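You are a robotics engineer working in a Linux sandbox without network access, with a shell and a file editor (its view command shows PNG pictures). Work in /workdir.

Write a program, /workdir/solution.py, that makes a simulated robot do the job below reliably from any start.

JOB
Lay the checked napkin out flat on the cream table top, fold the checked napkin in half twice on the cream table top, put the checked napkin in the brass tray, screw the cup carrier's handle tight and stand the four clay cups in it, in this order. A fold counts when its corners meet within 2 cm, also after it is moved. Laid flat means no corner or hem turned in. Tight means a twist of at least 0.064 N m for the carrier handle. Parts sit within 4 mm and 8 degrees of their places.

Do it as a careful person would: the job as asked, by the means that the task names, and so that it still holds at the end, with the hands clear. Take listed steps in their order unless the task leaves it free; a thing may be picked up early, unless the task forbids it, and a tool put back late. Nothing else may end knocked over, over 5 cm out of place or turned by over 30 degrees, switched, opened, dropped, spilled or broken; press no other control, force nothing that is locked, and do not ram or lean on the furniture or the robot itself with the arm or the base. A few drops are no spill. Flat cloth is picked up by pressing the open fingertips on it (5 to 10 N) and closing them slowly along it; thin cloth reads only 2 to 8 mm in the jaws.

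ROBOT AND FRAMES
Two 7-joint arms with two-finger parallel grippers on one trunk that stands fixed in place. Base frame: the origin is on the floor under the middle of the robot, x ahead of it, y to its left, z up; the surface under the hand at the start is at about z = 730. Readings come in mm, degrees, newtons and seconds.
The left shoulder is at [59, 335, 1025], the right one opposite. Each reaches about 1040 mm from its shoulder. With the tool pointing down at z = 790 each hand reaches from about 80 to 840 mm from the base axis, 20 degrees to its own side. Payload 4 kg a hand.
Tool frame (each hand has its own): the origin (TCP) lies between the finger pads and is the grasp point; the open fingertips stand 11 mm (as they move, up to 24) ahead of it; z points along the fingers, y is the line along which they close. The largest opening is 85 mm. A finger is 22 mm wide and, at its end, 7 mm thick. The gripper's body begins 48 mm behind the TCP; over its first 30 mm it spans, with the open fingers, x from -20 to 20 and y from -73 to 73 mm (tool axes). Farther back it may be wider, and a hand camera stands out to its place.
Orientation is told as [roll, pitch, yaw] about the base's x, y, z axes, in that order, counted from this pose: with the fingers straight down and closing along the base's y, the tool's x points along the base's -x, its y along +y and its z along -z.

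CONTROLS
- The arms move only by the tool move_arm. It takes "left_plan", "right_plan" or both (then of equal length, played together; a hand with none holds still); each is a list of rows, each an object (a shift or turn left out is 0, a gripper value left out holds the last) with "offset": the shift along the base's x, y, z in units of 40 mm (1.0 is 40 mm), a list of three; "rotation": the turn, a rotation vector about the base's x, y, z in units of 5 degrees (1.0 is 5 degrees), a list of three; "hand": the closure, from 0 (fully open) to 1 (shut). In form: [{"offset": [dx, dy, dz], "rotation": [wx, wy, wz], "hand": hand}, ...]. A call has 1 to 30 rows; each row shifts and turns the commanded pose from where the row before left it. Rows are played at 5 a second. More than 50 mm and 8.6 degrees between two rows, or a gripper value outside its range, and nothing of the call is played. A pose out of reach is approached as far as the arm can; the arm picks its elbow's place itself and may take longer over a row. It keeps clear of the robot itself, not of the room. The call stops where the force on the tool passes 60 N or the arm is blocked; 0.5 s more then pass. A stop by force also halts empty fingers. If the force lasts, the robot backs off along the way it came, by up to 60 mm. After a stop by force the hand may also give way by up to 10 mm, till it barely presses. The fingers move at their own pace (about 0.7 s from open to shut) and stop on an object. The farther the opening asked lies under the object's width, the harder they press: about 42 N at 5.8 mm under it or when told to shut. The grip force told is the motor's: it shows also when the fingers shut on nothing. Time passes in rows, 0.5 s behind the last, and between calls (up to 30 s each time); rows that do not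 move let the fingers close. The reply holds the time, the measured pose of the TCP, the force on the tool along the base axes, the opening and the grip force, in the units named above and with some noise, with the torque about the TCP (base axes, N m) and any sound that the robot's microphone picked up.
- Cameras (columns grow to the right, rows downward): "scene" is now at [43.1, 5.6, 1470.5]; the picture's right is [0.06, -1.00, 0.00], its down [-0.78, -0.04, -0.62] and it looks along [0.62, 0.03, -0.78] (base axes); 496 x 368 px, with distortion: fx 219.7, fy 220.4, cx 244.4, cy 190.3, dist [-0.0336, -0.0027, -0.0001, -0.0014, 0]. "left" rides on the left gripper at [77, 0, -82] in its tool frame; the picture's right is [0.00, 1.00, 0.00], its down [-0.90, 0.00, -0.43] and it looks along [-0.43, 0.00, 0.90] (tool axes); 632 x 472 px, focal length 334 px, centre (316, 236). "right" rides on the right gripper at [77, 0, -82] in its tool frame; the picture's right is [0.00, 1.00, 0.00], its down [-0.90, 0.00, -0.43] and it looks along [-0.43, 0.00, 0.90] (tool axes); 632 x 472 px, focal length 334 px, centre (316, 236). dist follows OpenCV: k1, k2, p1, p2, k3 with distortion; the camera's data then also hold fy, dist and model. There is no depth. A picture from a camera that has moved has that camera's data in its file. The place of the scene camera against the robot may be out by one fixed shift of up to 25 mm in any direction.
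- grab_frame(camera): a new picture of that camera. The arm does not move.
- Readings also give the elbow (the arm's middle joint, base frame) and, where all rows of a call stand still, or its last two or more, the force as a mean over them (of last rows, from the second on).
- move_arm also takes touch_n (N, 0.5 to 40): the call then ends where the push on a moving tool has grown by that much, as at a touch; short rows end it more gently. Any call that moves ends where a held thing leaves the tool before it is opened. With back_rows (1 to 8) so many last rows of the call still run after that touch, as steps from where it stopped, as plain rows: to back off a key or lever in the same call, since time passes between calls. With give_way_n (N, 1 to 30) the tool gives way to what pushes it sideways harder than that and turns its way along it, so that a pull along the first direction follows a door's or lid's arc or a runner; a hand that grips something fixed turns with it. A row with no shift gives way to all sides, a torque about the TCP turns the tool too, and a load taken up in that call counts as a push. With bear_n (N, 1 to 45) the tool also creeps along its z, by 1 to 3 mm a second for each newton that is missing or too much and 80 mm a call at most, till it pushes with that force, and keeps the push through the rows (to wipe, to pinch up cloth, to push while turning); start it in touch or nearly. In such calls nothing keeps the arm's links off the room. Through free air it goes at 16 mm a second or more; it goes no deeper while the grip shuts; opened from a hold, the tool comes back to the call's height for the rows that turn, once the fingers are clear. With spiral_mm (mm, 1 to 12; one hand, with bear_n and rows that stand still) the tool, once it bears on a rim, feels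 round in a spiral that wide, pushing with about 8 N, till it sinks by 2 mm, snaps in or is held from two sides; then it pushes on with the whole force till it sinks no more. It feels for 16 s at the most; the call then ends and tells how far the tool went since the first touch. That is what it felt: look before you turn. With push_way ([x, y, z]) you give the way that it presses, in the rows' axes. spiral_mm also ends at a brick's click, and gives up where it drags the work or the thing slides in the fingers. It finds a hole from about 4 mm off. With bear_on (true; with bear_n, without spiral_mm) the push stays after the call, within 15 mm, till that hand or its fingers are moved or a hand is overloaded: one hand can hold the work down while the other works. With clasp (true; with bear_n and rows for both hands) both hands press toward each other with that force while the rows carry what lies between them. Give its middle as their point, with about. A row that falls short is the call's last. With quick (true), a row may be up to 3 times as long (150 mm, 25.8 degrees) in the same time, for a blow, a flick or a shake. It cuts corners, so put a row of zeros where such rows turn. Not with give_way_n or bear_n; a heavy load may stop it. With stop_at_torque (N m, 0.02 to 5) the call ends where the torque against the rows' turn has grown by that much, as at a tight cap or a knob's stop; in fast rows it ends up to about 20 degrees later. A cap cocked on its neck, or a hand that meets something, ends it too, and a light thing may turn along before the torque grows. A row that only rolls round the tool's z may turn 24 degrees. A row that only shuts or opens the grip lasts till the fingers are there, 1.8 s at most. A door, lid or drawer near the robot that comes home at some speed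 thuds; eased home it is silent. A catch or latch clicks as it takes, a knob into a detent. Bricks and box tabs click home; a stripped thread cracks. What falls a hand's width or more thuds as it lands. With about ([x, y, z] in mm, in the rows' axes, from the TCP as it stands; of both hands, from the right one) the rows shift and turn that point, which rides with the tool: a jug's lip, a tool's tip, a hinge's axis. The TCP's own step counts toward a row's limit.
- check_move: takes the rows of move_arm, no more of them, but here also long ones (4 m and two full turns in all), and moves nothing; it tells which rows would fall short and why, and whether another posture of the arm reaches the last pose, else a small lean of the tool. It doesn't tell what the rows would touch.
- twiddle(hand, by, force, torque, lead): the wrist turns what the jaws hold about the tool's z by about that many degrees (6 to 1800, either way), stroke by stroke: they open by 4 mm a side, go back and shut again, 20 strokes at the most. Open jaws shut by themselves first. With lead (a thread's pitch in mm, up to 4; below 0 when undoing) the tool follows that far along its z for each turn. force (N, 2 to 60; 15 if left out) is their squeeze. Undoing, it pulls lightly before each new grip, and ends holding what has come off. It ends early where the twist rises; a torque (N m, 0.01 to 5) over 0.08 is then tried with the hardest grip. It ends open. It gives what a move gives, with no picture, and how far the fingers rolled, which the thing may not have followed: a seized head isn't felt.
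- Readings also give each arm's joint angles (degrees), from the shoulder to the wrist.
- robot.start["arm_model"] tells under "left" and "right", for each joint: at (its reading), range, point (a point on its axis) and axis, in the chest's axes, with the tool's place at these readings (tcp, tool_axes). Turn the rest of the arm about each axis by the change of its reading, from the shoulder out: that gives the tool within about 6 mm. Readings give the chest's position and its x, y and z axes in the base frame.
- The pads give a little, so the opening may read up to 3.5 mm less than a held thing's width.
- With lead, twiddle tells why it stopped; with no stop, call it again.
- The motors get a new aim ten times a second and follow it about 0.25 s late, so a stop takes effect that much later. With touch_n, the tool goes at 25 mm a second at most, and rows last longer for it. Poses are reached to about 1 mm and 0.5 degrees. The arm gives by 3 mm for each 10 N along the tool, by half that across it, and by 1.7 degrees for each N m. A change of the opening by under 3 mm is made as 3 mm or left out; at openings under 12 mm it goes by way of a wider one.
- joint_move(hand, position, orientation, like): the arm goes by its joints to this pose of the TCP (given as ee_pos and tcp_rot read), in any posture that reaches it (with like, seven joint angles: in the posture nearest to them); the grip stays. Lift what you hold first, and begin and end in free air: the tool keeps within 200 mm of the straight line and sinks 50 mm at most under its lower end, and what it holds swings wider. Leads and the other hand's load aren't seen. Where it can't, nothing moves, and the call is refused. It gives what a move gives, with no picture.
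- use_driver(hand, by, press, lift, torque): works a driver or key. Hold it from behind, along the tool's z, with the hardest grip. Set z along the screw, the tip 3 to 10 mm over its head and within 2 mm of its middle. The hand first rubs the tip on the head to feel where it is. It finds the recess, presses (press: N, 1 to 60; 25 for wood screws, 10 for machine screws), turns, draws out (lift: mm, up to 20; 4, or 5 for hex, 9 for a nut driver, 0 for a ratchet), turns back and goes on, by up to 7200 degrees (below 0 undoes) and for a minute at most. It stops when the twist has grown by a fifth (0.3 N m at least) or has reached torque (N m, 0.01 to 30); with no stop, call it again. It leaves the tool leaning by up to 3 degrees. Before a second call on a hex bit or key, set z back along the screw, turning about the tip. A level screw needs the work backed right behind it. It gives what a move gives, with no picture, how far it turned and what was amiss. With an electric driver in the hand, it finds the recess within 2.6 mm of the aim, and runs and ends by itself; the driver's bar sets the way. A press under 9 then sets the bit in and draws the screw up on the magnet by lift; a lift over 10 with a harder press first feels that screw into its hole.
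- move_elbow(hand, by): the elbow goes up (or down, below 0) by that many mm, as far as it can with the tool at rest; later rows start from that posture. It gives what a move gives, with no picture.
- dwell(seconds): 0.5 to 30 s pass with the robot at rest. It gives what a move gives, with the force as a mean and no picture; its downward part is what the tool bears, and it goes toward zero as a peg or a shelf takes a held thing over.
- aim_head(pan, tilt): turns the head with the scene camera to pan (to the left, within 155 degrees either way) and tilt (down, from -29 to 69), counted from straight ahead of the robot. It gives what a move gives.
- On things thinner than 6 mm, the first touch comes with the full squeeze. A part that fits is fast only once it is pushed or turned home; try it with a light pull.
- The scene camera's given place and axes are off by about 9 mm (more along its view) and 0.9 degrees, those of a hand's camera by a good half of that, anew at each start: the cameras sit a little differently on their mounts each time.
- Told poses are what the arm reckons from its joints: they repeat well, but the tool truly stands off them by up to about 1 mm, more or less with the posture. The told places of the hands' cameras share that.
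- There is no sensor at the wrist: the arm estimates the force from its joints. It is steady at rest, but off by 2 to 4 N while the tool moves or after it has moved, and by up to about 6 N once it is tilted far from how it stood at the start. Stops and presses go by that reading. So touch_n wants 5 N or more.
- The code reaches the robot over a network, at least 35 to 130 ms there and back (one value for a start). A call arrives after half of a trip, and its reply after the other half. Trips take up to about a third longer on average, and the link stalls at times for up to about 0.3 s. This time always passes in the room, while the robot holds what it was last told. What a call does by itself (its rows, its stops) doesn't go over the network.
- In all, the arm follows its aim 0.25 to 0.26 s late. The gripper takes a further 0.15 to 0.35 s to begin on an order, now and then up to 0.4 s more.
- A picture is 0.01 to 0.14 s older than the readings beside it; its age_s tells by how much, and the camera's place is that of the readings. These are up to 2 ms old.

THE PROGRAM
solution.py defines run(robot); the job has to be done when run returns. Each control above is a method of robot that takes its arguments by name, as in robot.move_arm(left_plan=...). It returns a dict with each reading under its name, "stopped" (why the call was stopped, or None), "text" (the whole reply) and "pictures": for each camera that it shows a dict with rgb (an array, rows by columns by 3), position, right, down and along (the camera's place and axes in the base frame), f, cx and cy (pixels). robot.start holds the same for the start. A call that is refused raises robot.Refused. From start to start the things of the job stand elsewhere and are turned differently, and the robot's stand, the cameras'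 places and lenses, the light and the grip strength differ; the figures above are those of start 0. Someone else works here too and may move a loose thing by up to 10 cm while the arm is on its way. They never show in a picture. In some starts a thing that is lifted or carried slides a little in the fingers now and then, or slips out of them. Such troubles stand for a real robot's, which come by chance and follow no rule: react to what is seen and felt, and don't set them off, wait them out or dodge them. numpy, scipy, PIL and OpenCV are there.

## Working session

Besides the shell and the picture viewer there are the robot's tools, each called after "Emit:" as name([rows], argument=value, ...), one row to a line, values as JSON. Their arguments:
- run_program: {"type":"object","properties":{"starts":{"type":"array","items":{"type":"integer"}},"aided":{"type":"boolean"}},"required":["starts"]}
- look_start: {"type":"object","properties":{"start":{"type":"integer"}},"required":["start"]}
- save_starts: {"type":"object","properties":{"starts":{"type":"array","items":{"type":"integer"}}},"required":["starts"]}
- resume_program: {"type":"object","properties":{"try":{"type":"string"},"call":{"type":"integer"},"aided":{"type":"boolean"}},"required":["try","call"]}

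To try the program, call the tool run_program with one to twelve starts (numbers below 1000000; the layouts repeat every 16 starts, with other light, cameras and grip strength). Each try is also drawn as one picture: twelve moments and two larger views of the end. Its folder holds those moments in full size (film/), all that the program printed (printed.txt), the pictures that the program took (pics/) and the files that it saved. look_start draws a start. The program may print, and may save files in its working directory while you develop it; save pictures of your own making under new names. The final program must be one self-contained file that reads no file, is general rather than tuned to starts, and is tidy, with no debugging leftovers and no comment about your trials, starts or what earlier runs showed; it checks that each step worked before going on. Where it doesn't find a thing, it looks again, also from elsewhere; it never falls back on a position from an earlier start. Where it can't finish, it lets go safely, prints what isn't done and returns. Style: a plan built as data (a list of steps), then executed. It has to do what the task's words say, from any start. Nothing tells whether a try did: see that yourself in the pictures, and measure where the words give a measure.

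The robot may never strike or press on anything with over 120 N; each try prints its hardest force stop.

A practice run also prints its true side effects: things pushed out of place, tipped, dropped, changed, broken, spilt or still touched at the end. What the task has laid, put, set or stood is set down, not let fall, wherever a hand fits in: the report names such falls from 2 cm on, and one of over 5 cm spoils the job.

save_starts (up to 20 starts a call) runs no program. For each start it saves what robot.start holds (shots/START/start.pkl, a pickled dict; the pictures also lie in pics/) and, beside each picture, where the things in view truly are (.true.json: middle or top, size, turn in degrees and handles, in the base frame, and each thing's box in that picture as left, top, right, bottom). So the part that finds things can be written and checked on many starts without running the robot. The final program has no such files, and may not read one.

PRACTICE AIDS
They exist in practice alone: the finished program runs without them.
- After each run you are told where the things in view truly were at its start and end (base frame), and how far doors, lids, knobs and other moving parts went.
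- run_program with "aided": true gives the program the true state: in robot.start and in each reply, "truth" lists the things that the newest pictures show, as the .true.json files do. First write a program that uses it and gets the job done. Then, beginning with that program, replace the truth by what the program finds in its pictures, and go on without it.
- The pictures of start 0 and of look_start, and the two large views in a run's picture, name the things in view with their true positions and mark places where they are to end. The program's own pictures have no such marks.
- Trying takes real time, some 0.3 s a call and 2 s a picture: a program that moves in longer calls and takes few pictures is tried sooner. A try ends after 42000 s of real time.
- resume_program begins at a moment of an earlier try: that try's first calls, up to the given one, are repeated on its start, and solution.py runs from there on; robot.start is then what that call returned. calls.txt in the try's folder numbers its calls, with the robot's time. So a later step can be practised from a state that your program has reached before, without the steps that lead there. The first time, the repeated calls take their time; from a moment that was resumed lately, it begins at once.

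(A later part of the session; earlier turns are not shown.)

Emit:
run_program(starts=[600,601,602,603,604,605,606,607,608,609,610,611], aided=true)

```text
start 600: the program ran to its end; ended at 295 s after 135 calls; force stops 0; side effects: none; picture: runs/088_start600/film.png
truly, at the start (base frame, mm): checked napkin middle [649.0, 126.0, 745.0], its own corners [[698.0, 231.0, 731.0], [612.0, 155.0, 731.0], [624.0, -7.0, 731.0], [697.0, 106.0, 730.0]], 17% lying open; cream table top top [620.0, 110.0, 730.0], turned -90.0 degrees; tea tray top [592.0, -179.0, 734.0], turned -87.0 degrees; cup carrier middle [416.0, 447.0, 753.0], turned 73.0 degrees; clay tea cup middle [661.0, 404.0, 762.0], turned -86.0 degrees; clay tea cup middle [561.0, 418.0, 762.0], turned -88.0 degrees; clay tea cup middle [645.0, 258.0, 762.0], turned 23.0 degrees; clay tea cup middle [659.0, 512.0, 762.0], turned 65.0 degrees; carrier handle middle [574.0, 346.0, 793.0], turned -110.0 degrees; brass tray middle [592.0, -179.0, 741.0], turned -87.0 degrees
truly, at the end (base frame, mm): checked napkin middle [497.0, 29.0, 733.0], its own corners [[665.0, -53.0, 731.0], [658.0, -54.0, 738.0], [328.0, -50.0, 741.0], [328.0, -44.0, 737.0]], 49% lying open; cream table top top [620.0, 110.0, 730.0], turned -90.0 degrees; tea tray top [813.0, -236.0, 734.0], turned -90.0 degrees; cup carrier middle [416.0, 447.0, 753.0], turned 73.0 degrees; clay tea cup middle [661.0, 404.0, 762.0], turned -86.0 degrees; clay tea cup middle [561.0, 418.0, 762.0], turned -88.0 degrees; clay tea cup middle [645.0, 258.0, 762.0], turned 23.0 degrees; clay tea cup middle [659.0, 512.0, 762.0], turned 65.0 degrees; carrier handle middle [574.0, 346.0, 793.0], turned -110.0 degrees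; carrier leaflet middle [817.0, 341.0, 863.0], turned -91.0 degrees
truly, parts that move: microwave door turns from 0 (shut) to 100 (open) degrees: 0 at the start, 0 to 0 on the way, 0 at the end; microwave turntable turns from 0 (shut) to 90 (open) degrees: 0 at the start, 0 to 0 on the way, 0 at the end

start 601: the program ran to its end; ended at 258 s after 132 calls; force stops 0; side effects: none; picture: runs/088_start601/film.png
truly, at the start (base frame, mm): checked napkin middle [563.0, -7.0, 747.0], its own corners [[653.0, 74.0, 731.0], [541.0, 18.0, 731.0], [473.0, -99.0, 731.0], [600.0, -28.0, 743.0]], 17% lying open; cream table top top [620.0, 10.0, 730.0], turned -90.0 degrees; tea tray top [584.0, -310.0, 734.0], turned -92.0 degrees; cup carrier middle [439.0, 369.0, 753.0], turned 89.0 degrees; clay tea cup middle [656.0, 198.0, 762.0], turned 112.0 degrees; clay tea cup middle [397.0, 129.0, 762.0], turned -122.0 degrees; clay tea cup middle [622.0, 421.0, 762.0], turned -34.0 degrees; clay tea cup middle [596.0, 301.0, 762.0], turned -21.0 degrees; carrier handle middle [561.0, 209.0, 793.0], turned -86.0 degrees; brass tray middle [584.0, -310.0, 741.0], turned -92.0 degrees; carrier leaflet middle [819.0, 250.0, 863.0], turned -90.0 degrees
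truly, at the end (base frame, mm): checked napkin middle [633.0, -98.0, 734.0], its own corners [[716.0, -186.0, 740.0], [717.0, -173.0, 735.0], [717.0, -172.0, 734.0], [700.0, -192.0, 731.0]], 27% lying open; cream table top top [620.0, 10.0, 730.0], turned -90.0 degrees; tea tray top [389.0, -102.0, 734.0], turned -90.0 degrees; cup carrier middle [439.0, 369.0, 753.0], turned 89.0 degrees; clay tea cup middle [656.0, 198.0, 762.0], turned 112.0 degrees; clay tea cup middle [397.0, 129.0, 762.0], turned -122.0 degrees; clay tea cup middle [622.0, 421.0, 762.0], turned -34.0 degrees; clay tea cup middle [596.0, 301.0, 762.0], turned -21.0 degrees; carrier handle middle [561.0, 209.0, 793.0], turned -86.0 degrees; brass tray middle [389.0, -102.0, 741.0], turned -90.0 degrees; carrier leaflet middle [819.0, 250.0, 863.0], turned -90.0 degrees
truly, parts that move: microwave turntable turns from 0 (shut) to 90 (open) degrees: 0 at the start, 0 to 0 on the way, 0 at the end; microwave door turns from 0 (shut) to 100 (open) degrees: 0 at the start, 0 to 0 on the way, 0 at the end

start 602: the program ran to its end; ended at 264 s after 141 calls; force stops 0; side effects: none; picture: runs/088_start602/film.png
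truly, at the start (base frame, mm): checked napkin middle [714.0, 108.0, 747.0], its own corners [[762.0, 208.0, 731.0], [676.0, 130.0, 731.0], [692.0, -19.0, 731.0], [771.0, 94.0, 731.0]], 17% lying open; cream table top top [720.0, 110.0, 730.0], turned -90.0 degrees; tea tray top [674.0, -184.0, 734.0], turned -95.0 degrees; cup carrier middle [520.0, 447.0, 753.0], turned -84.0 degrees; clay tea cup middle [667.0, 460.0, 762.0], turned -32.0 degrees; clay tea cup middle [638.0, 277.0, 762.0], turned 129.0 degrees; clay tea cup middle [691.0, 544.0, 762.0], turned 3.0 degrees; clay tea cup middle [769.0, 431.0, 762.0], turned -90.0 degrees; carrier handle middle [686.0, 376.0, 793.0], turned -61.0 degrees; carrier leaflet middle [920.0, 338.0, 863.0], turned -88.0 degrees
truly, at the end (base frame, mm): checked napkin middle [704.0, -1.0, 734.0], its own corners [[788.0, -87.0, 733.0], [795.0, -61.0, 734.0], [791.0, -72.0, 734.0], [783.0, -82.0, 731.0]], 26% lying open; cream table top top [720.0, 110.0, 730.0], turned -90.0 degrees; tea tray top [460.0, -8.0, 734.0], turned -91.0 degrees; cup carrier middle [520.0, 447.0, 753.0], turned -84.0 degrees; clay tea cup middle [667.0, 460.0, 762.0], turned -32.0 degrees; clay tea cup middle [638.0, 277.0, 762.0], turned 129.0 degrees; clay tea cup middle [691.0, 544.0, 762.0], turned 3.0 degrees; clay tea cup middle [769.0, 431.0, 762.0], turned -90.0 degrees; carrier handle middle [686.0, 376.0, 793.0], turned -61.0 degrees; brass tray middle [460.0, -8.0, 741.0], turned -91.0 degrees; carrier leaflet middle [920.0, 338.0, 863.0], turned -88.0 degrees
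truly, parts that move: microwave door turns from 0 (shut) to 100 (open) degrees: 0 at the start, 0 to 0 on the way, 0 at the end; microwave turntable turns from 0 (shut) to 90 (open) degrees: 0 at the start, 0 to 0 on the way, 0 at the end

start 603: the program ran to its end; ended at 416 s after 185 calls; force stops 0; side effects: none; picture: runs/088_start603/film.png
truly, at the start (base frame, mm): checked napkin middle [575.0, -41.0, 747.0], its own corners [[631.0, 60.0, 732.0], [563.0, 3.0, 731.0], [529.0, -154.0, 731.0], [625.0, -52.0, 730.0]], 16% lying open; cream table top top [670.0, 10.0, 730.0], turned -90.0 degrees; tea tray top [586.0, -285.0, 734.0], turned -94.0 degrees; cup carrier middle [461.0, 318.0, 753.0], turned -93.0 degrees; clay tea cup middle [603.0, 367.0, 762.0], turned -19.0 degrees; clay tea cup middle [527.0, 126.0, 762.0], turned 125.0 degrees; clay tea cup middle [691.0, 411.0, 762.0], turned -93.0 degrees; clay tea cup middle [608.0, 238.0, 762.0], turned -110.0 degrees; carrier handle middle [692.0, 230.0, 793.0], turned -94.0 degrees; brass tray middle [586.0, -285.0, 741.0], turned -94.0 degrees
truly, at the end (base frame, mm): checked napkin middle [558.0, -103.0, 733.0], its own corners [[715.0, -277.0, 736.0], [706.0, 56.0, 731.0], [400.0, 73.0, 734.0], [401.0, -258.0, 736.0]], 93% lying open; cream table top top [670.0, 10.0, 730.0], turned -90.0 degrees; tea tray top [860.0, -338.0, 734.0], turned -90.0 degrees; cup carrier middle [461.0, 318.0, 753.0], turned -93.0 degrees; clay tea cup middle [603.0, 367.0, 762.0], turned -19.0 degrees; clay tea cup middle [527.0, 126.0, 762.0], turned 125.0 degrees; clay tea cup middle [691.0, 411.0, 762.0], turned -93.0 degrees; clay tea cup middle [608.0, 238.0, 762.0],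 turned -110.0 degrees; carrier handle middle [692.0, 230.0, 793.0], turned -94.0 degrees; carrier leaflet middle [874.0, 260.0, 863.0], turned -91.0 degrees
truly, parts that move: microwave turntable turns from 0 (shut) to 90 (open) degrees: 0 at the start, 0 to 0 on the way, 0 at the end; microwave door turns from 0 (shut) to 100 (open) degrees: 0 at the start, 0 to 0 on the way, 0 at the end

start 604: the program ran to its end; ended at 393 s after 172 calls; force stops 0; side effects: none; picture: runs/088_start604/film.png
truly, at the start (base frame, mm): checked napkin middle [636.0, -46.0, 745.0], its own corners [[686.0, 46.0, 739.0], [601.0, -21.0, 730.0], [593.0, -165.0, 731.0], [683.0, -87.0, 731.0]], 18% lying open; cream table top top [670.0, 10.0, 730.0], turned -90.0 degrees; tea tray top [530.0, -291.0, 734.0], turned -93.0 degrees; cup carrier middle [454.0, 344.0, 753.0], turned -88.0 degrees; clay tea cup middle [598.0, 387.0, 762.0], turned -34.0 degrees; clay tea cup middle [491.0, 127.0, 762.0], turned 82.0 degrees; clay tea cup middle [702.0, 421.0, 762.0], turned -94.0 degrees; clay tea cup middle [696.0, 313.0, 762.0], turned -77.0 degrees; carrier handle middle [625.0, 265.0, 793.0], turned -101.0 degrees; brass tray middle [530.0, -291.0, 741.0], turned -93.0 degrees
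truly, at the end (base frame, mm): checked napkin middle [539.0, -114.0, 732.0], its own corners [[702.0, -282.0, 735.0], [667.0, 17.0, 738.0], [374.0, 53.0, 738.0], [378.0, -278.0, 732.0]], 94% lying open; cream table top top [670.0, 10.0, 730.0], turned -90.0 degrees; tea tray top [862.0, -337.0, 734.0], turned -90.0 degrees; cup carrier middle [454.0, 344.0, 753.0], turned -88.0 degrees; clay tea cup middle [598.0, 387.0, 762.0], turned -34.0 degrees; clay tea cup middle [491.0, 127.0, 762.0], turned 82.0 degrees; clay tea cup middle [702.0, 421.0, 762.0], turned -94.0 degrees; clay tea cup middle [696.0, 313.0, 762.0], turned -77.0 degrees; carrier handle middle [625.0, 265.0, 793.0], turned -101.0 degrees; carrier leaflet middle [855.0, 209.0, 863.0], turned -87.0 degrees
truly, parts that move: microwave turntable turns from 0 (shut) to 90 (open) degrees: 0 at the start, 0 to 0 on the way, 0 at the end; microwave door turns from 0 (shut) to 100 (open) degrees: 0 at the start, 0 to 0 on the way, 0 at the end

start 605: the program ran to its end; ended at 308 s after 164 calls; force stops 0; side effects: none; picture: runs/088_start605/film.png
truly, at the start (base frame, mm): checked napkin middle [630.0, -26.0, 745.0], its own corners [[655.0, 87.0, 731.0], [609.0, -13.0, 731.0], [612.0, -164.0, 731.0], [681.0, -33.0, 733.0]], 17% lying open; tea tray top [526.0, -305.0, 734.0], turned -96.0 degrees; cup carrier middle [438.0, 325.0, 753.0], turned 120.0 degrees; clay tea cup middle [603.0, 351.0, 762.0], turned -76.0 degrees; clay tea cup middle [633.0, 266.0, 762.0], turned -173.0 degrees; clay tea cup middle [690.0, 413.0, 762.0], turned 100.0 degrees; clay tea cup middle [633.0, 163.0, 762.0], turned -141.0 degrees; carrier handle middle [712.0, 255.0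, 793.0], turned -69.0 degrees; carrier leaflet middle [869.0, 240.0, 863.0], turned -89.0 degrees; brass tray middle [526.0, -305.0, 741.0], turned -96.0 degrees
truly, at the end (base frame, mm): checked napkin middle [655.0, -108.0, 734.0], its own corners [[738.0, -187.0, 744.0], [736.0, -188.0, 741.0], [728.0, -179.0, 733.0], [731.0, -191.0, 732.0]], 25% lying open; cream table top top [670.0, 10.0, 730.0], turned -90.0 degrees; tea tray top [411.0, -109.0, 734.0], turned -90.0 degrees; cup carrier middle [438.0, 325.0, 753.0], turned 120.0 degrees; clay tea cup middle [603.0, 351.0, 762.0], turned -76.0 degrees; clay tea cup middle [633.0, 266.0, 762.0], turned -173.0 degrees; clay tea cup middle [690.0, 413.0, 762.0], turned 100.0 degrees; clay tea cup middle [633.0, 163.0, 762.0], turned -141.0 degrees; carrier handle middle [712.0, 255.0, 793.0], turned -69.0 degrees; brass tray middle [411.0, -109.0, 741.0], turned -90.0 degrees; carrier leaflet middle [869.0, 240.0, 863.0], turned -89.0 degrees
truly, parts that move: microwave turntable turns from 0 (shut) to 90 (open) degrees: 0 at the start, 0 to 0 on the way, 0 at the end; microwave door turns from 0 (shut) to 100 (open) degrees: 0 at the start, 0 to 0 on the way, 0 at the end

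start 606: the program ran to its end; ended at 286 s after 154 calls; force stops 0; side effects: none; picture: runs/088_start606/film.png
truly, at the start (base frame, mm): checked napkin middle [690.0, 59.0, 742.0], its own corners [[718.0, 172.0, 732.0], [648.0, 79.0, 730.0], [696.0, -72.0, 751.0], [766.0, 63.0, 731.0]], 18% lying open; cream table top top [720.0, 110.0, 730.0], turned -90.0 degrees; tea tray top [598.0, -199.0, 734.0], turned -88.0 degrees; cup carrier middle [528.0, 394.0, 753.0], turned 71.0 degrees; clay tea cup middle [678.0, 523.0, 762.0], turned -88.0 degrees; clay tea cup middle [740.0, 287.0, 762.0], turned 80.0 degrees; clay tea cup middle [762.0, 541.0, 762.0], turned -91.0 degrees; clay tea cup middle [728.0, 426.0, 762.0], turned -177.0 degrees; carrier handle middle [659.0, 287.0, 793.0], turned -89.0 degrees; brass tray middle [598.0, -199.0, 741.0], turned -88.0 degrees
truly, at the end (base frame, mm): checked napkin middle [704.0, 1.0, 734.0], its own corners [[783.0, -80.0, 747.0], [787.0, -75.0, 735.0], [784.0, -81.0, 738.0], [779.0, -82.0, 732.0]], 25% lying open; cream table top top [720.0, 110.0, 730.0], turned -90.0 degrees; tea tray top [459.0, 3.0, 734.0], turned -90.0 degrees; cup carrier middle [528.0, 394.0, 753.0], turned 71.0 degrees; clay tea cup middle [678.0, 523.0, 762.0], turned -88.0 degrees; clay tea cup middle [740.0, 287.0, 762.0], turned 80.0 degrees; clay tea cup middle [762.0, 541.0, 762.0], turned -91.0 degrees; clay tea cup middle [728.0, 426.0, 762.0], turned -177.0 degrees; carrier handle middle [659.0, 287.0, 793.0], turned -89.0 degrees; brass tray middle [459.0, 3.0, 741.0], turned -90.0 degrees; carrier leaflet middle [919.0, 350.0, 863.0], turned -90.0 degrees
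truly, parts that move: microwave door turns from 0 (shut) to 100 (open) degrees: 0 at the start, 0 to 0 on the way, 0 at the end; microwave turntable turns from 0 (shut) to 90 (open) degrees: 0 at the start, 0 to 0 on the way, 0 at the end

start 607: the program ran to its end; ended at 246 s after 131 calls; force stops 0; side effects: none; picture: runs/088_start607/film.png
truly, at the start (base frame, mm): checked napkin middle [682.0, 38.0, 747.0], its own corners [[744.0, 132.0, 733.0], [653.0, 67.0, 730.0], [629.0, -72.0, 731.0], [755.0, 23.0, 730.0]], 18% lying open; cream table top top [670.0, 60.0, 730.0], turned -90.0 degrees; tea tray top [623.0, -257.0, 734.0], turned -98.0 degrees; cup carrier middle [445.0, 386.0, 753.0], turned -5.0 degrees; clay tea cup middle [617.0, 466.0, 762.0], turned 12.0 degrees; clay tea cup middle [615.0, 366.0, 762.0], turned -51.0 degrees; clay tea cup middle [715.0, 497.0, 762.0], turned -43.0 degrees; clay tea cup middle [598.0, 252.0, 762.0], turned 58.0 degrees; carrier handle middle [704.0, 325.0, 793.0], turned -96.0 degrees; brass tray middle [623.0, -257.0, 741.0], turned -98.0 degrees; carrier leaflet middle [871.0, 286.0, 863.0], turned -90.0 degrees
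truly, at the end (base frame, mm): checked napkin middle [652.0, -59.0, 734.0], its own corners [[737.0, -142.0, 742.0], [734.0, -137.0, 735.0], [731.0, -139.0, 734.0], [727.0, -143.0, 731.0]], 25% lying open; cream table top top [670.0, 60.0, 730.0], turned -90.0 degrees; tea tray top [408.0, -64.0, 734.0], turned -91.0 degrees; cup carrier middle [445.0, 386.0, 753.0], turned -5.0 degrees; clay tea cup middle [617.0, 466.0, 762.0], turned 12.0 degrees; clay tea cup middle [615.0, 366.0, 762.0], turned -51.0 degrees; clay tea cup middle [715.0, 497.0, 762.0], turned -43.0 degrees; clay tea cup middle [598.0, 252.0, 762.0], turned 58.0 degrees; carrier handle middle [704.0, 325.0, 793.0], turned -96.0 degrees; brass tray middle [408.0, -64.0, 741.0], turned -91.0 degrees; carrier leaflet middle [871.0, 286.0, 863.0], turned -90.0 degrees
truly, parts that move: microwave door turns from 0 (shut) to 100 (open) degrees: 0 at the start, 0 to 0 on the way, 0 at the end; microwave turntable turns from 0 (shut) to 90 (open) degrees: 0 at the start, 0 to 0 on the way, 0 at the end

start 608: the program ran to its end; ended at 284 s after 144 calls; force stops 0; side effects: none; picture: runs/088_start608/film.png
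truly, at the start (base frame, mm): checked napkin middle [735.0, -15.0, 744.0], its own corners [[762.0, 96.0, 731.0], [695.0, 3.0, 730.0], [736.0, -142.0, 731.0], [808.0, 0.0, 731.0]], 18% lying open; cream table top top [720.0, 10.0, 730.0], turned -90.0 degrees; tea tray top [664.0, -310.0, 734.0], turned -96.0 degrees; cup carrier middle [507.0, 379.0, 753.0], turned -86.0 degrees; clay tea cup middle [649.0, 368.0, 762.0], turned -130.0 degrees; clay tea cup middle [615.0, 230.0, 762.0], turned 62.0 degrees; clay tea cup middle [718.0, 151.0, 762.0], turned 53.0 degrees; clay tea cup middle [741.0, 395.0, 762.0], turned -174.0 degrees; carrier handle middle [739.0, 288.0, 793.0], turned -99.0 degrees; brass tray middle [664.0, -310.0, 741.0], turned -96.0 degrees; carrier leaflet middle [921.0, 254.0, 863.0], turned -89.0 degrees
truly, at the end (base frame, mm): checked napkin middle [704.0, -107.0, 734.0], its own corners [[793.0, -180.0, 744.0], [786.0, -184.0, 746.0], [778.0, -188.0, 732.0], [785.0, -184.0, 733.0]], 25% lying open; cream table top top [720.0, 10.0, 730.0], turned -90.0 degrees; tea tray top [458.0, -113.0, 734.0], turned -91.0 degrees; cup carrier middle [507.0, 379.0, 753.0], turned -86.0 degrees; clay tea cup middle [649.0, 368.0, 762.0], turned -130.0 degrees; clay tea cup middle [615.0, 230.0, 762.0], turned 62.0 degrees; clay tea cup middle [718.0, 151.0, 762.0], turned 53.0 degrees; clay tea cup middle [741.0, 395.0, 762.0], turned -174.0 degrees; carrier handle middle [739.0, 288.0, 793.0], turned -99.0 degrees; brass tray middle [458.0, -113.0, 741.0], turned -91.0 degrees; carrier leaflet middle [921.0, 254.0, 863.0], turned -89.0 degrees
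truly, parts that move: microwave turntable turns from 0 (shut) to 90 (open) degrees: 0 at the start, 0 to 0 on the way, 0 at the end; microwave door turns from 0 (shut) to 100 (open) degrees: 0 at the start, 0 to 0 on the way, 0 at the end

start 609: the program ran to its end; ended at 271 s after 147 calls; force stops 0; side effects: none; picture: runs/088_start609/film.png
truly, at the start (base frame, mm): checked napkin middle [676.0, -50.0, 746.0], its own corners [[720.0, 58.0, 738.0], [650.0, -24.0, 730.0], [648.0, -169.0, 757.0], [760.0, -65.0, 732.0]], 19% lying open; cream table top top [670.0, 10.0, 730.0], turned -90.0 degrees; tea tray top [555.0, -289.0, 734.0], turned -81.0 degrees; cup carrier middle [465.0, 384.0, 753.0], turned 96.0 degrees; clay tea cup middle [615.0, 265.0, 762.0], turned -154.0 degrees; clay tea cup middle [611.0, 405.0, 762.0], turned 141.0 degrees; clay tea cup middle [710.0, 442.0, 762.0], turned -91.0 degrees; clay tea cup middle [715.0, 275.0, 762.0], turned -89.0 degrees; carrier handle middle [674.0, 161.0, 793.0], turned -57.0 degrees; brass tray middle [555.0, -289.0, 741.0], turned -81.0 degrees; carrier leaflet middle [863.0, 215.0, 863.0], turned -88.0 degrees
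truly, at the end (base frame, mm): checked napkin middle [652.0, -102.0, 734.0], its own corners [[738.0, -185.0, 737.0], [736.0, -181.0, 733.0], [735.0, -179.0, 732.0], [729.0, -184.0, 731.0]], 25% lying open; cream table top top [670.0, 10.0, 730.0], turned -90.0 degrees; tea tray top [405.0, -103.0, 734.0], turned -90.0 degrees; cup carrier middle [465.0, 384.0, 753.0], turned 96.0 degrees; clay tea cup middle [615.0, 265.0, 762.0], turned -154.0 degrees; clay tea cup middle [611.0, 405.0, 762.0], turned 141.0 degrees; clay tea cup middle [710.0, 442.0, 762.0], turned -91.0 degrees; clay tea cup middle [715.0, 275.0, 762.0], turned -89.0 degrees; carrier handle middle [674.0, 161.0, 793.0], turned -57.0 degrees; brass tray middle [405.0, -103.0, 741.0], turned -90.0 degrees; carrier leaflet middle [863.0, 215.0, 863.0], turned -88.0 degrees
truly, parts that move: microwave turntable turns from 0 (shut) to 90 (open) degrees: 0 at the start, 0 to 0 on the way, 0 at the end; microwave door turns from 0 (shut) to 100 (open) degrees: 0 at the start, 0 to 0 on the way, 0 at the end

start 610: the program ran to its end; ended at 243 s after 131 calls; force stops 0; side effects: none; picture: runs/088_start610/film.png
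truly, at the start (base frame, mm): checked napkin middle [586.0, 86.0, 746.0], its own corners [[675.0, 157.0, 731.0], [566.0, 108.0, 730.0], [499.0, -10.0, 731.0], [620.0, 60.0, 730.0]], 18% lying open; cream table top top [670.0, 110.0, 730.0], turned -90.0 degrees; tea tray top [645.0, -193.0, 734.0], turned -94.0 degrees; cup carrier middle [478.0, 336.0, 753.0], turned 74.0 degrees; clay tea cup middle [631.0, 526.0, 762.0], turned -108.0 degrees; clay tea cup middle [509.0, 520.0, 762.0], turned -166.0 degrees; clay tea cup middle [718.0, 511.0, 762.0], turned 89.0 degrees; clay tea cup middle [684.0, 367.0, 762.0], turned -141.0 degrees; carrier handle middle [626.0, 251.0, 793.0], turned -118.0 degrees
truly, at the end (base frame, mm): checked napkin middle [651.0, -6.0, 734.0], its own corners [[731.0, -93.0, 741.0], [735.0, -86.0, 733.0], [739.0, -80.0, 733.0], [724.0, -86.0, 731.0]], 25% lying open; cream table top top [670.0, 110.0, 730.0], turned -90.0 degrees; tea tray top [405.0, -12.0, 734.0], turned -91.0 degrees; cup carrier middle [478.0, 336.0, 753.0], turned 74.0 degrees; clay tea cup middle [631.0, 526.0, 762.0], turned -108.0 degrees; clay tea cup middle [509.0, 520.0, 762.0], turned -166.0 degrees; clay tea cup middle [718.0, 511.0, 762.0], turned 89.0 degrees; clay tea cup middle [684.0, 367.0, 762.0], turned -141.0 degrees; carrier handle middle [626.0, 251.0, 793.0], turned -118.0 degrees; brass tray middle [405.0, -12.0, 741.0], turned -91.0 degrees; carrier leaflet middle [866.0, 360.0, 863.0], turned -89.0 degrees
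truly, parts that move: microwave door turns from 0 (shut) to 100 (open) degrees: 0 at the start, 0 to 0 on the way, 0 at the end; microwave turntable turns from 0 (shut) to 90 (open) degrees: 0 at the start, 0 to 0 on the way, 0 at the end

start 611: the program ran to its end; ended at 272 s after 147 calls; force stops 0; side effects: none; picture: runs/088_start611/film.png
truly, at the start (base frame, mm): checked napkin middle [605.0, -3.0, 746.0], its own corners [[613.0, 113.0, 732.0], [589.0, 2.0, 730.0], [608.0, -122.0, 731.0], [643.0, 27.0, 730.0]], 17% lying open; cream table top top [670.0, 10.0, 730.0], turned -90.0 degrees; tea tray top [634.0, -299.0, 734.0], turned -104.0 degrees; cup carrier middle [458.0, 289.0, 753.0], turned -83.0 degrees; clay tea cup middle [569.0, 437.0, 762.0], turned 108.0 degrees; clay tea cup middle [604.0, 310.0, 762.0], turned 124.0 degrees; clay tea cup middle [685.0, 416.0, 762.0], turned -91.0 degrees; clay tea cup middle [702.0, 338.0, 762.0], turned -90.0 degrees; carrier handle middle [686.0, 210.0, 793.0], turned -114.0 degrees; brass tray middle [634.0, -299.0, 741.0], turned -104.0 degrees
truly, at the end (base frame, mm): checked napkin middle [654.0, -98.0, 734.0], its own corners [[734.0, -184.0, 741.0], [737.0, -179.0, 736.0], [732.0, -178.0, 734.0], [729.0, -177.0, 731.0]], 25% lying open; cream table top top [670.0, 10.0, 730.0], turned -90.0 degrees; tea tray top [409.0, -99.0, 734.0], turned -90.0 degrees; cup carrier middle [458.0, 289.0, 753.0], turned -83.0 degrees; clay tea cup middle [569.0, 437.0, 762.0], turned 108.0 degrees; clay tea cup middle [604.0, 310.0, 762.0], turned 124.0 degrees; clay tea cup middle [685.0, 416.0, 762.0], turned -91.0 degrees; clay tea cup middle [702.0, 338.0, 762.0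], turned -90.0 degrees; carrier handle middle [686.0, 210.0, 793.0], turned -114.0 degrees; carrier leaflet middle [862.0, 238.0, 863.0], turned -93.0 degrees; brass tray middle [409.0, -99.0, 741.0], turned -90.0 degrees
truly, parts that move: microwave turntable turns from 0 (shut) to 90 (open) degrees: 0 at the start, 0 to 0 on the way, 0 at the end; microwave door turns from 0 (shut) to 100 (open) degrees: 0 at the start, 0 to 0 on the way, 0 at the end
```

```bash
cd /workdir; for s in 600 601 602 603 604 605 606 607 608 609 610 611; do echo "== $s"; grep -E "VAR|strip held|held|laid w|scoop|GAP|Could|SHORT|stopped|Error|Trouble" runs/088_start$s/log.txt | cut -c1-230; tail -3 runs/088_start$s/printed.txt | cut -c1-200; done
```

```text
== 600
VAR bite 26.0 over 40.0 insets (9,24) nudge (26,-3)
   strip held m [-1,-6]
Could not fold the napkin in half again: the napkin's edge is not where it was seen.
Could not fold the napkin in half again: the napkin's edge is not where it was seen.
Could not fold the napkin in half again: the napkin's edge is not where it was seen.
Could not fold the napkin in half again: the napkin's edge is not where it was seen.
== 601
VAR bite 17.0 over 40.0 insets (24,24) nudge (18,1)
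   strip held m [-1,-17]
   [84] held w1.9/3.0  A[-139,31,1] B[-151,14,1] C[148,15,2] D[152,22,7]
   [87] laid w1.9/3.0 gap 26 A[134,33,1] B[151,13,4] C[152,14,5] D[151,28,9]
[90] nap 0.25 s[164,172,169,169] b[1,6,3,2] notch 8.9 box[173,174] | GAP 26 [[-12,11,1],[4,-9,4],[4,-8,5],[4,5,10]]
[98] nap 0.25 s[165,172,169,169] b[2,6,5,2] notch 8.9 box[172,174] | GAP 26 [[-12,11,1],[4,-9,4],[4,-8,5],[4,5,10]]
   scoop
   [99] scooped w85.1/84.7 gap 26 A[118,91,1] B[135,71,4] C[135,72,5] D[134,85,10]
Could not put the napkin in the tray: the tray stands too near it.
[102] nap 0.25 s[167,172,167,168] b[5,8,5,1] notch 12.0 box[173,174] | GAP 26 [[-12,11,1],[4,-9,4],[4,-8,5],[4,5,10]]
[108] nap 0.25 s[165,172,169,169] b[1,7,3,2] notch 9.0 box[172,174] | GAP 26 [[-12,11,1],[4,-9,4],[4,-8,5],[4,5,10]]
   scoop
   [109] scooped w85.1/84.7 gap 26 A[117,90,1] B[134,70,4] C[134,71,5] D[133,84,10]
Could not put the napkin in the tray: the tray stands too near it.
[112] nap 0.25 s[165,172,168,168] b[4,8,5,1] notch 12.2 box[172,174] | GAP 26 [[-12,11,1],[4,-9,4],[4,-8,5],[4,5,10]]
[118] nap 0.25 s[165,172,169,169] b[2,6,4,2] notch 8.9 box[172,174] | GAP 26 [[-12,11,1],[4,-9,4],[4,-8,5],[4,5,10]]
   scoop
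   [119] scooped w85.1/84.7 gap 26 A[117,91,1] B[134,71,4] C[134,72,5] D[133,85,10]
Could not put the napkin in the tray: the tray stands too near it.
[122] nap 0.25 s[167,172,167,167] b[4,8,5,1] notch 12.0 box[171,174] | GAP 26 [[-12,11,1],[4,-9,4],[4,-8,5],[4,5,10]]
[130] nap 0.25 s[165,171,169,169] b[2,6,3,2] notch 9.0 box[172,174] | GAP 26 [[-12,11,1],[4,-9,4],[4,-8,5],[4,5,10]]
   scoop
   [131] scooped w85.1/84.7 gap 26 A[117,90,1] B[134,70,4] C[134,71,5] D[133,84,10]
Could not put the napkin in the tray: the tray stands too near it.
== 602
VAR bite 26.0 over 62.0 insets (9,24) nudge (18,1)
   strip held m [-10,-4]
   [79] held w2.2/2.2  A[-147,24,5] B[-151,20,1] C[151,9,1] D[150,25,2]
   [82] laid w2.2/2.2 gap 28 A[146,18,1] B[154,8,4] C[157,-3,4] D[150,24,3]
[85] nap 0.25 s[171,168,166,166] b[2,5,1,5] notch 9.9 box[173,172] | GAP 27 [[-6,6,1],[2,-4,4],[6,-14,4],[-1,12,3]]
[93] nap 0.25 s[171,170,166,166] b[1,5,2,5] notch 10.3 box[173,172] | GAP 27 [[-6,6,1],[2,-4,4],[6,-14,4],[-1,12,3]]
   scoop
   [94] scooped w85.1/85.1 gap 27 A[130,78,1] B[138,68,4] C[142,57,4] D[135,83,3]
Could not put the napkin in the tray: the tray stands too near it.
[97] nap 0.25 s[169,167,165,166] b[3,5,2,5] notch 9.7 box[172,171] | GAP 27 [[-6,6,1],[2,-4,4],[6,-14,4],[-1,12,3]]
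Could not draw the tray up: the tray cannot be found.
Could not draw the tray up: the tray cannot be found.
Could not draw the tray up: the tray cannot be found.
Could not draw the tray up: the tray cannot be found.
== 603
VAR bite 17.0 over 62.0 insets (24,24) nudge (26,-3)
   strip held m [-3,-1]
   [85] held w2.5/2.5  A[-149,23,5] B[-150,26,1] C[152,22,6] D[151,25,7]
   [88] laid w2.5/2.5 gap 20 A[141,25,1] B[146,26,3] C[158,14,4] D[152,27,7]
  stopped: stopped in row 15 (left hand): the arm was blocked (upper arm on something outside); the commanded pose is now the measured one
  SHORT by 35 ["left joints allow a turn about the tool's z of: [250.0, -150.0]", "right joints allow a turn about the tool's z of: [180.0, -240.0]", 'the left upper arm leant on something, up to 33 N'] [[506.0, 235.0, 1012.0], [6
Could not fold the napkin in half again: the arm was stopped: stopped in row 15 (left hand): the arm was blocked (upper arm on something outside); the commanded pose is now the measured one.
[94] nap 0.24 s[171,165,160,156] b[4,5,3,2] notch 7.3 box[170,166] | GAP 20 [[-8,2,1],[-4,3,4],[8,-9,4],[2,3,8]]
[96] nap 0.24 s[171,165,163,158] b[3,6,2,3] notch 8.8 box[173,165] | GAP 20 [[-8,2,1],[-4,3,4],[8,-9,4],[2,3,8]]
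  stopped: stopped in row 5 (left hand): the arm was blocked (arm near the other arm); the commanded pose is now the measured one
  SHORT by 355 ["left joints allow a turn about the tool's z of: [190.0, -180.0]", "right joints allow a turn about the tool's z of: [60.0, -150.0]", 'stops so far: 2'] [[749.0, -144.0, 841.0], [614.0, -155.0, 838.0]] [32.8, 66.0,
Taking the napkin again: the arm was stopped: stopped in row 5 (left hand): the arm was blocked (arm near the other arm); the commanded pose is now the measured one.
== 604
VAR bite 26.0 over 40.0 insets (24,24) nudge (18,1)
   strip held m [-5,-3]
   [79] held w2.1/2.1  A[-149,23,5] B[-152,21,1] C[154,17,7] D[148,27,12]
   [82] laid w2.1/2.1 gap 19 A[143,23,1] B[152,17,5] C[159,15,6] D[149,27,12]
  stopped: stopped in row 13 (left hand): the arm was blocked (upper arm on something outside); the commanded pose is now the measured one
  SHORT by 87 ["left joints allow a turn about the tool's z of: [270.0, -120.0]", "right joints allow a turn about the tool's z of: [170.0, -260.0]", 'the left upper arm leant on something, up to 35 N'] [[521.0, 188.0, 998.0], [60
Could not fold the napkin in half again: the arm was stopped: stopped in row 13 (left hand): the arm was blocked (upper arm on something outside); the commanded pose is now the measured one.
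[88] nap 0.24 s[169,164,166,161] b[1,7,13,4] notch 9.5 box[173,168] | GAP 19 [[-8,2,1],[1,-4,5],[8,-6,6],[-2,7,12]]
[90] nap 0.25 s[172,165,168,161] b[1,9,14,6] notch 11.5 box[174,168] | GAP 19 [[-8,2,1],[1,-4,5],[8,-6,6],[-2,7,12]]
== 605
VAR bite 17.0 over 40.0 insets (9,24) nudge (18,1)
   strip held m [3,-8]
   [102] held w2.5/2.5  A[-151,24,6] B[-142,15,4] C[148,26,1] D[148,25,4]
   [105] laid w2.5/2.5 gap 17 A[144,28,1] B[141,16,3] C[149,25,11] D[152,24,13]
[108] nap 0.24 s[167,164,167,162] b[0,1,0,1] notch 3.0 box[170,167] | GAP 17 [[-2,5,2],[-5,-7,3],[3,2,11],[5,1,14]]
[116] nap 0.25 s[167,165,167,162] b[0,2,0,1] notch 3.1 box[170,167] | GAP 17 [[-2,5,2],[-5,-7,3],[3,2,11],[5,1,14]]
   scoop
   [117] scooped w85.2/85.2 gap 17 A[127,83,2] B[124,71,3] C[132,80,11] D[134,79,14]
Could not put the napkin in the tray: the tray stands too near it.
[120] nap 0.24 s[166,164,167,161] b[0,3,1,2] notch 6.1 box[170,167] | GAP 17 [[-2,5,2],[-5,-7,3],[3,2,11],[5,1,14]]
Could not draw the tray up: the tray cannot be found.
Could not draw the tray up: the tray cannot be found.
Could not draw the tray up: the tray cannot be found.
Could not draw the tray up: the tray cannot be found.
== 606
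VAR bite 26.0 over 62.0 insets (24,24) nudge (26,-3)
  SHORT by 10 ["left joints allow a turn about the tool's z of: [250.0, -130.0]", "right joints allow a turn about the tool's z of: [130.0, -260.0]"] [[548.0, 99.0, 1062.0], [548.0, -106.0, 1060.0]] [30.0, 32.9, 10.1, 54.2, -5.2, 
   strip held m [-1,-2]
   [92] held w2.5/2.5  A[-150,22,7] B[-152,23,1] C[148,20,6] D[146,22,14]
   [95] laid w2.5/2.5 gap 15 A[142,26,2] B[146,25,8] C[150,20,6] D[145,24,17]
[98] nap 0.25 s[170,165,169,164] b[1,3,0,0] notch 7.0 box[171,168] | GAP 16 [[-4,2,2],[1,2,8],[4,-4,5],[0,0,17]]
[106] nap 0.25 s[170,165,169,164] b[1,3,1,1] notch 5.7 box[171,167] | GAP 16 [[-4,2,2],[1,2,8],[4,-4,5],[0,0,17]]
   scoop
   [107] scooped w85.1/85.1 gap 16 A[125,84,2] B[130,83,8] C[133,77,5] D[129,82,17]
Could not put the napkin in the tray: the tray stands too near it.
[110] nap 0.25 s[169,164,167,164] b[2,4,2,1] notch 7.9 box[171,166] | GAP 16 [[-4,2,2],[1,2,8],[4,-4,5],[0,0,17]]
Could not draw the tray up: the tray cannot be found.
Could not draw the tray up: the tray cannot be found.
Could not draw the tray up: the tray cannot be found.
Could not draw the tray up: the tray cannot be found.
== 607
VAR bite 17.0 over 62.0 insets (9,24) nudge (18,1)
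   strip held m [-4,-3]
   [69] held w2.4/2.4  A[-150,23,5] B[-152,20,1] C[150,21,1] D[152,25,7]
   [72] laid w2.4/2.4 gap 14 A[142,28,1] B[146,24,4] C[149,22,5] D[152,27,11]
[75] nap 0.25 s[168,167,167,167] b[1,0,2,3] notch 1.4 box[169,170] | GAP 15 [[-5,3,1],[-1,-1,4],[2,-3,5],[5,2,12]]
[83] nap 0.25 s[168,167,167,167] b[1,0,1,3] notch 1.9 box[170,169] | GAP 15 [[-5,3,1],[-1,-1,4],[2,-3,5],[5,2,12]]
   scoop
   [84] scooped w85.2/85.2 gap 15 A[126,83,1] B[130,79,4] C[133,77,5] D[136,82,12]
Could not put the napkin in the tray: the tray stands too near it.
[87] nap 0.25 s[166,166,165,165] b[2,2,2,3] notch 4.7 box[169,168] | GAP 15 [[-5,3,1],[-1,-1,4],[2,-3,5],[5,2,12]]
Could not draw the tray up: the tray cannot be found.
Could not draw the tray up: the tray cannot be found.
Could not draw the tray up: the tray cannot be found.
Could not draw the tray up: the tray cannot be found.
== 608
VAR bite 26.0 over 40.0 insets (9,24) nudge (18,1)
  SHORT by 12 ["left joints allow a turn about the tool's z of: [140.0, -230.0]", "right joints allow a turn about the tool's z of: [230.0, -170.0]"] [[549.0, -10.0, 1063.0], [549.0, -201.0, 1058.0]] [30.3, 45.0, -15.5, 32.7, 10.9
   strip held m [-1,2]
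   [82] held w2.4/2.4  A[-149,22,5] B[-148,25,7] C[155,21,6] D[149,23,10]
   [85] laid w2.4/2.4 gap 21 A[143,25,2] B[150,21,3] C[158,17,14] D[151,21,16]
[88] nap 0.25 s[174,168,167,164] b[3,4,1,2] notch 7.0 box[175,169] | GAP 21 [[-8,4,2],[0,0,3],[8,-4,14],[0,0,16]]
[96] nap 0.25 s[173,167,167,164] b[3,3,1,2] notch 7.4 box[175,169] | GAP 21 [[-8,4,2],[0,0,3],[8,-4,14],[0,0,16]]
   scoop
   [97] scooped w84.7/85.0 gap 21 A[125,82,2] B[132,78,3] C[140,74,14] D[133,78,16]
Could not put the napkin in the tray: the tray stands too near it.
[100] nap 0.25 s[172,166,165,164] b[4,5,1,3] notch 8.4 box[173,168] | GAP 21 [[-8,4,2],[0,0,3],[8,-4,14],[0,0,16]]
Could not draw the tray up: the tray cannot be found.
Could not draw the tray up: the tray cannot be found.
Could not draw the tray up: the tray cannot be found.
Could not draw the tray up: the tray cannot be found.
== 609
VAR bite 17.0 over 40.0 insets (24,24) nudge (26,-3)
   strip held m [-2,-5]
   [85] held w2.3/2.3  A[-149,24,3] B[-152,19,2] C[151,21,1] D[152,24,3]
   [88] laid w2.3/2.3 gap 10 A[144,24,1] B[151,20,2] C[151,21,3] D[152,26,6]
[91] nap 0.25 s[167,165,170,168] b[1,1,0,2] notch 3.3 box[171,169] | GAP 11 [[-6,2,1],[0,-3,2],[2,-1,3],[4,3,7]]
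[99] nap 0.25 s[167,166,169,167] b[1,1,0,1] notch 2.4 box[170,170] | GAP 11 [[-6,2,1],[0,-3,2],[2,-1,3],[4,3,7]]
   scoop
   [100] scooped w84.8/85.1 gap 11 A[128,82,1] B[134,77,2] C[135,79,3] D[137,83,7]
Could not put the napkin in the tray: the tray stands too near it.
[103] nap 0.25 s[166,165,169,166] b[2,2,1,3] notch 5.8 box[171,169] | GAP 11 [[-6,2,1],[0,-3,2],[2,-1,3],[4,3,7]]
Could not draw the tray up: the tray cannot be found.
Could not draw the tray up: the tray cannot be found.
Could not draw the tray up: the tray cannot be found.
Could not draw the tray up: the tray cannot be found.
== 610
VAR bite 26.0 over 62.0 insets (9,24) nudge (18,1)
   strip held m [-1,-2]
   [69] held w2.4/2.4  A[-150,21,3] B[-159,15,2] C[150,26,3] D[149,29,7]
   [72] laid w2.4/2.4 gap 16 A[140,22,1] B[154,16,3] C[151,22,3] D[147,29,10]
[75] nap 0.24 s[169,166,168,158] b[1,5,5,6] notch 7.2 box[171,172] | GAP 17 [[-8,0,1],[7,-6,3],[3,0,3],[-1,7,11]]
[83] nap 0.24 s[169,166,166,158] b[1,5,5,5] notch 7.0 box[171,172] | GAP 17 [[-8,0,1],[7,-6,3],[3,0,3],[-1,7,11]]
   scoop
   [84] scooped w85.2/85.2 gap 17 A[124,79,1] B[139,73,3] C[135,79,3] D[131,86,11]
Could not put the napkin in the tray: the tray stands too near it.
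[87] nap 0.24 s[168,165,164,157] b[2,5,6,6] notch 8.6 box[170,169] | GAP 17 [[-8,0,1],[7,-6,3],[3,0,3],[-1,7,11]]
Could not draw the tray up: the tray cannot be found.
Could not draw the tray up: the tray cannot be found.
Could not draw the tray up: the tray cannot be found.
Could not draw the tray up: the tray cannot be found.
== 611
VAR bite 17.0 over 62.0 insets (24,24) nudge (18,1)
   strip held m [-2,-3]
   [85] held w2.0/2.4  A[-149,22,4] B[-150,19,1] C[150,24,1] D[148,27,8]
   [88] laid w2.0/2.4 gap 13 A[144,20,1] B[146,21,5] C[152,22,6] D[149,27,11]
[91] nap 0.25 s[168,163,169,166] b[2,1,1,6] notch 4.4 box[171,168] | GAP 13 [[-4,-2,1],[-1,-2,4],[4,0,6],[1,4,11]]
[99] nap 0.25 s[167,162,169,166] b[1,1,1,7] notch 4.0 box[172,168] | GAP 13 [[-4,-2,1],[-1,-2,4],[4,0,6],[1,4,11]]
   scoop
   [100] scooped w84.8/85.2 gap 13 A[126,77,1] B[129,78,4] C[134,79,6] D[131,84,11]
Could not put the napkin in the tray: the tray stands too near it.
[103] nap 0.25 s[167,163,168,165] b[2,2,2,7] notch 5.3 box[171,166] | GAP 13 [[-4,-2,1],[-1,-2,4],[4,0,6],[1,4,11]]
Could not draw the tray up: the tray cannot be found.
Could not draw the tray up: the tray cannot be found.
Could not draw the tray up: the tray cannot be found.
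Could not draw the tray up: the tray cannot be found.
```

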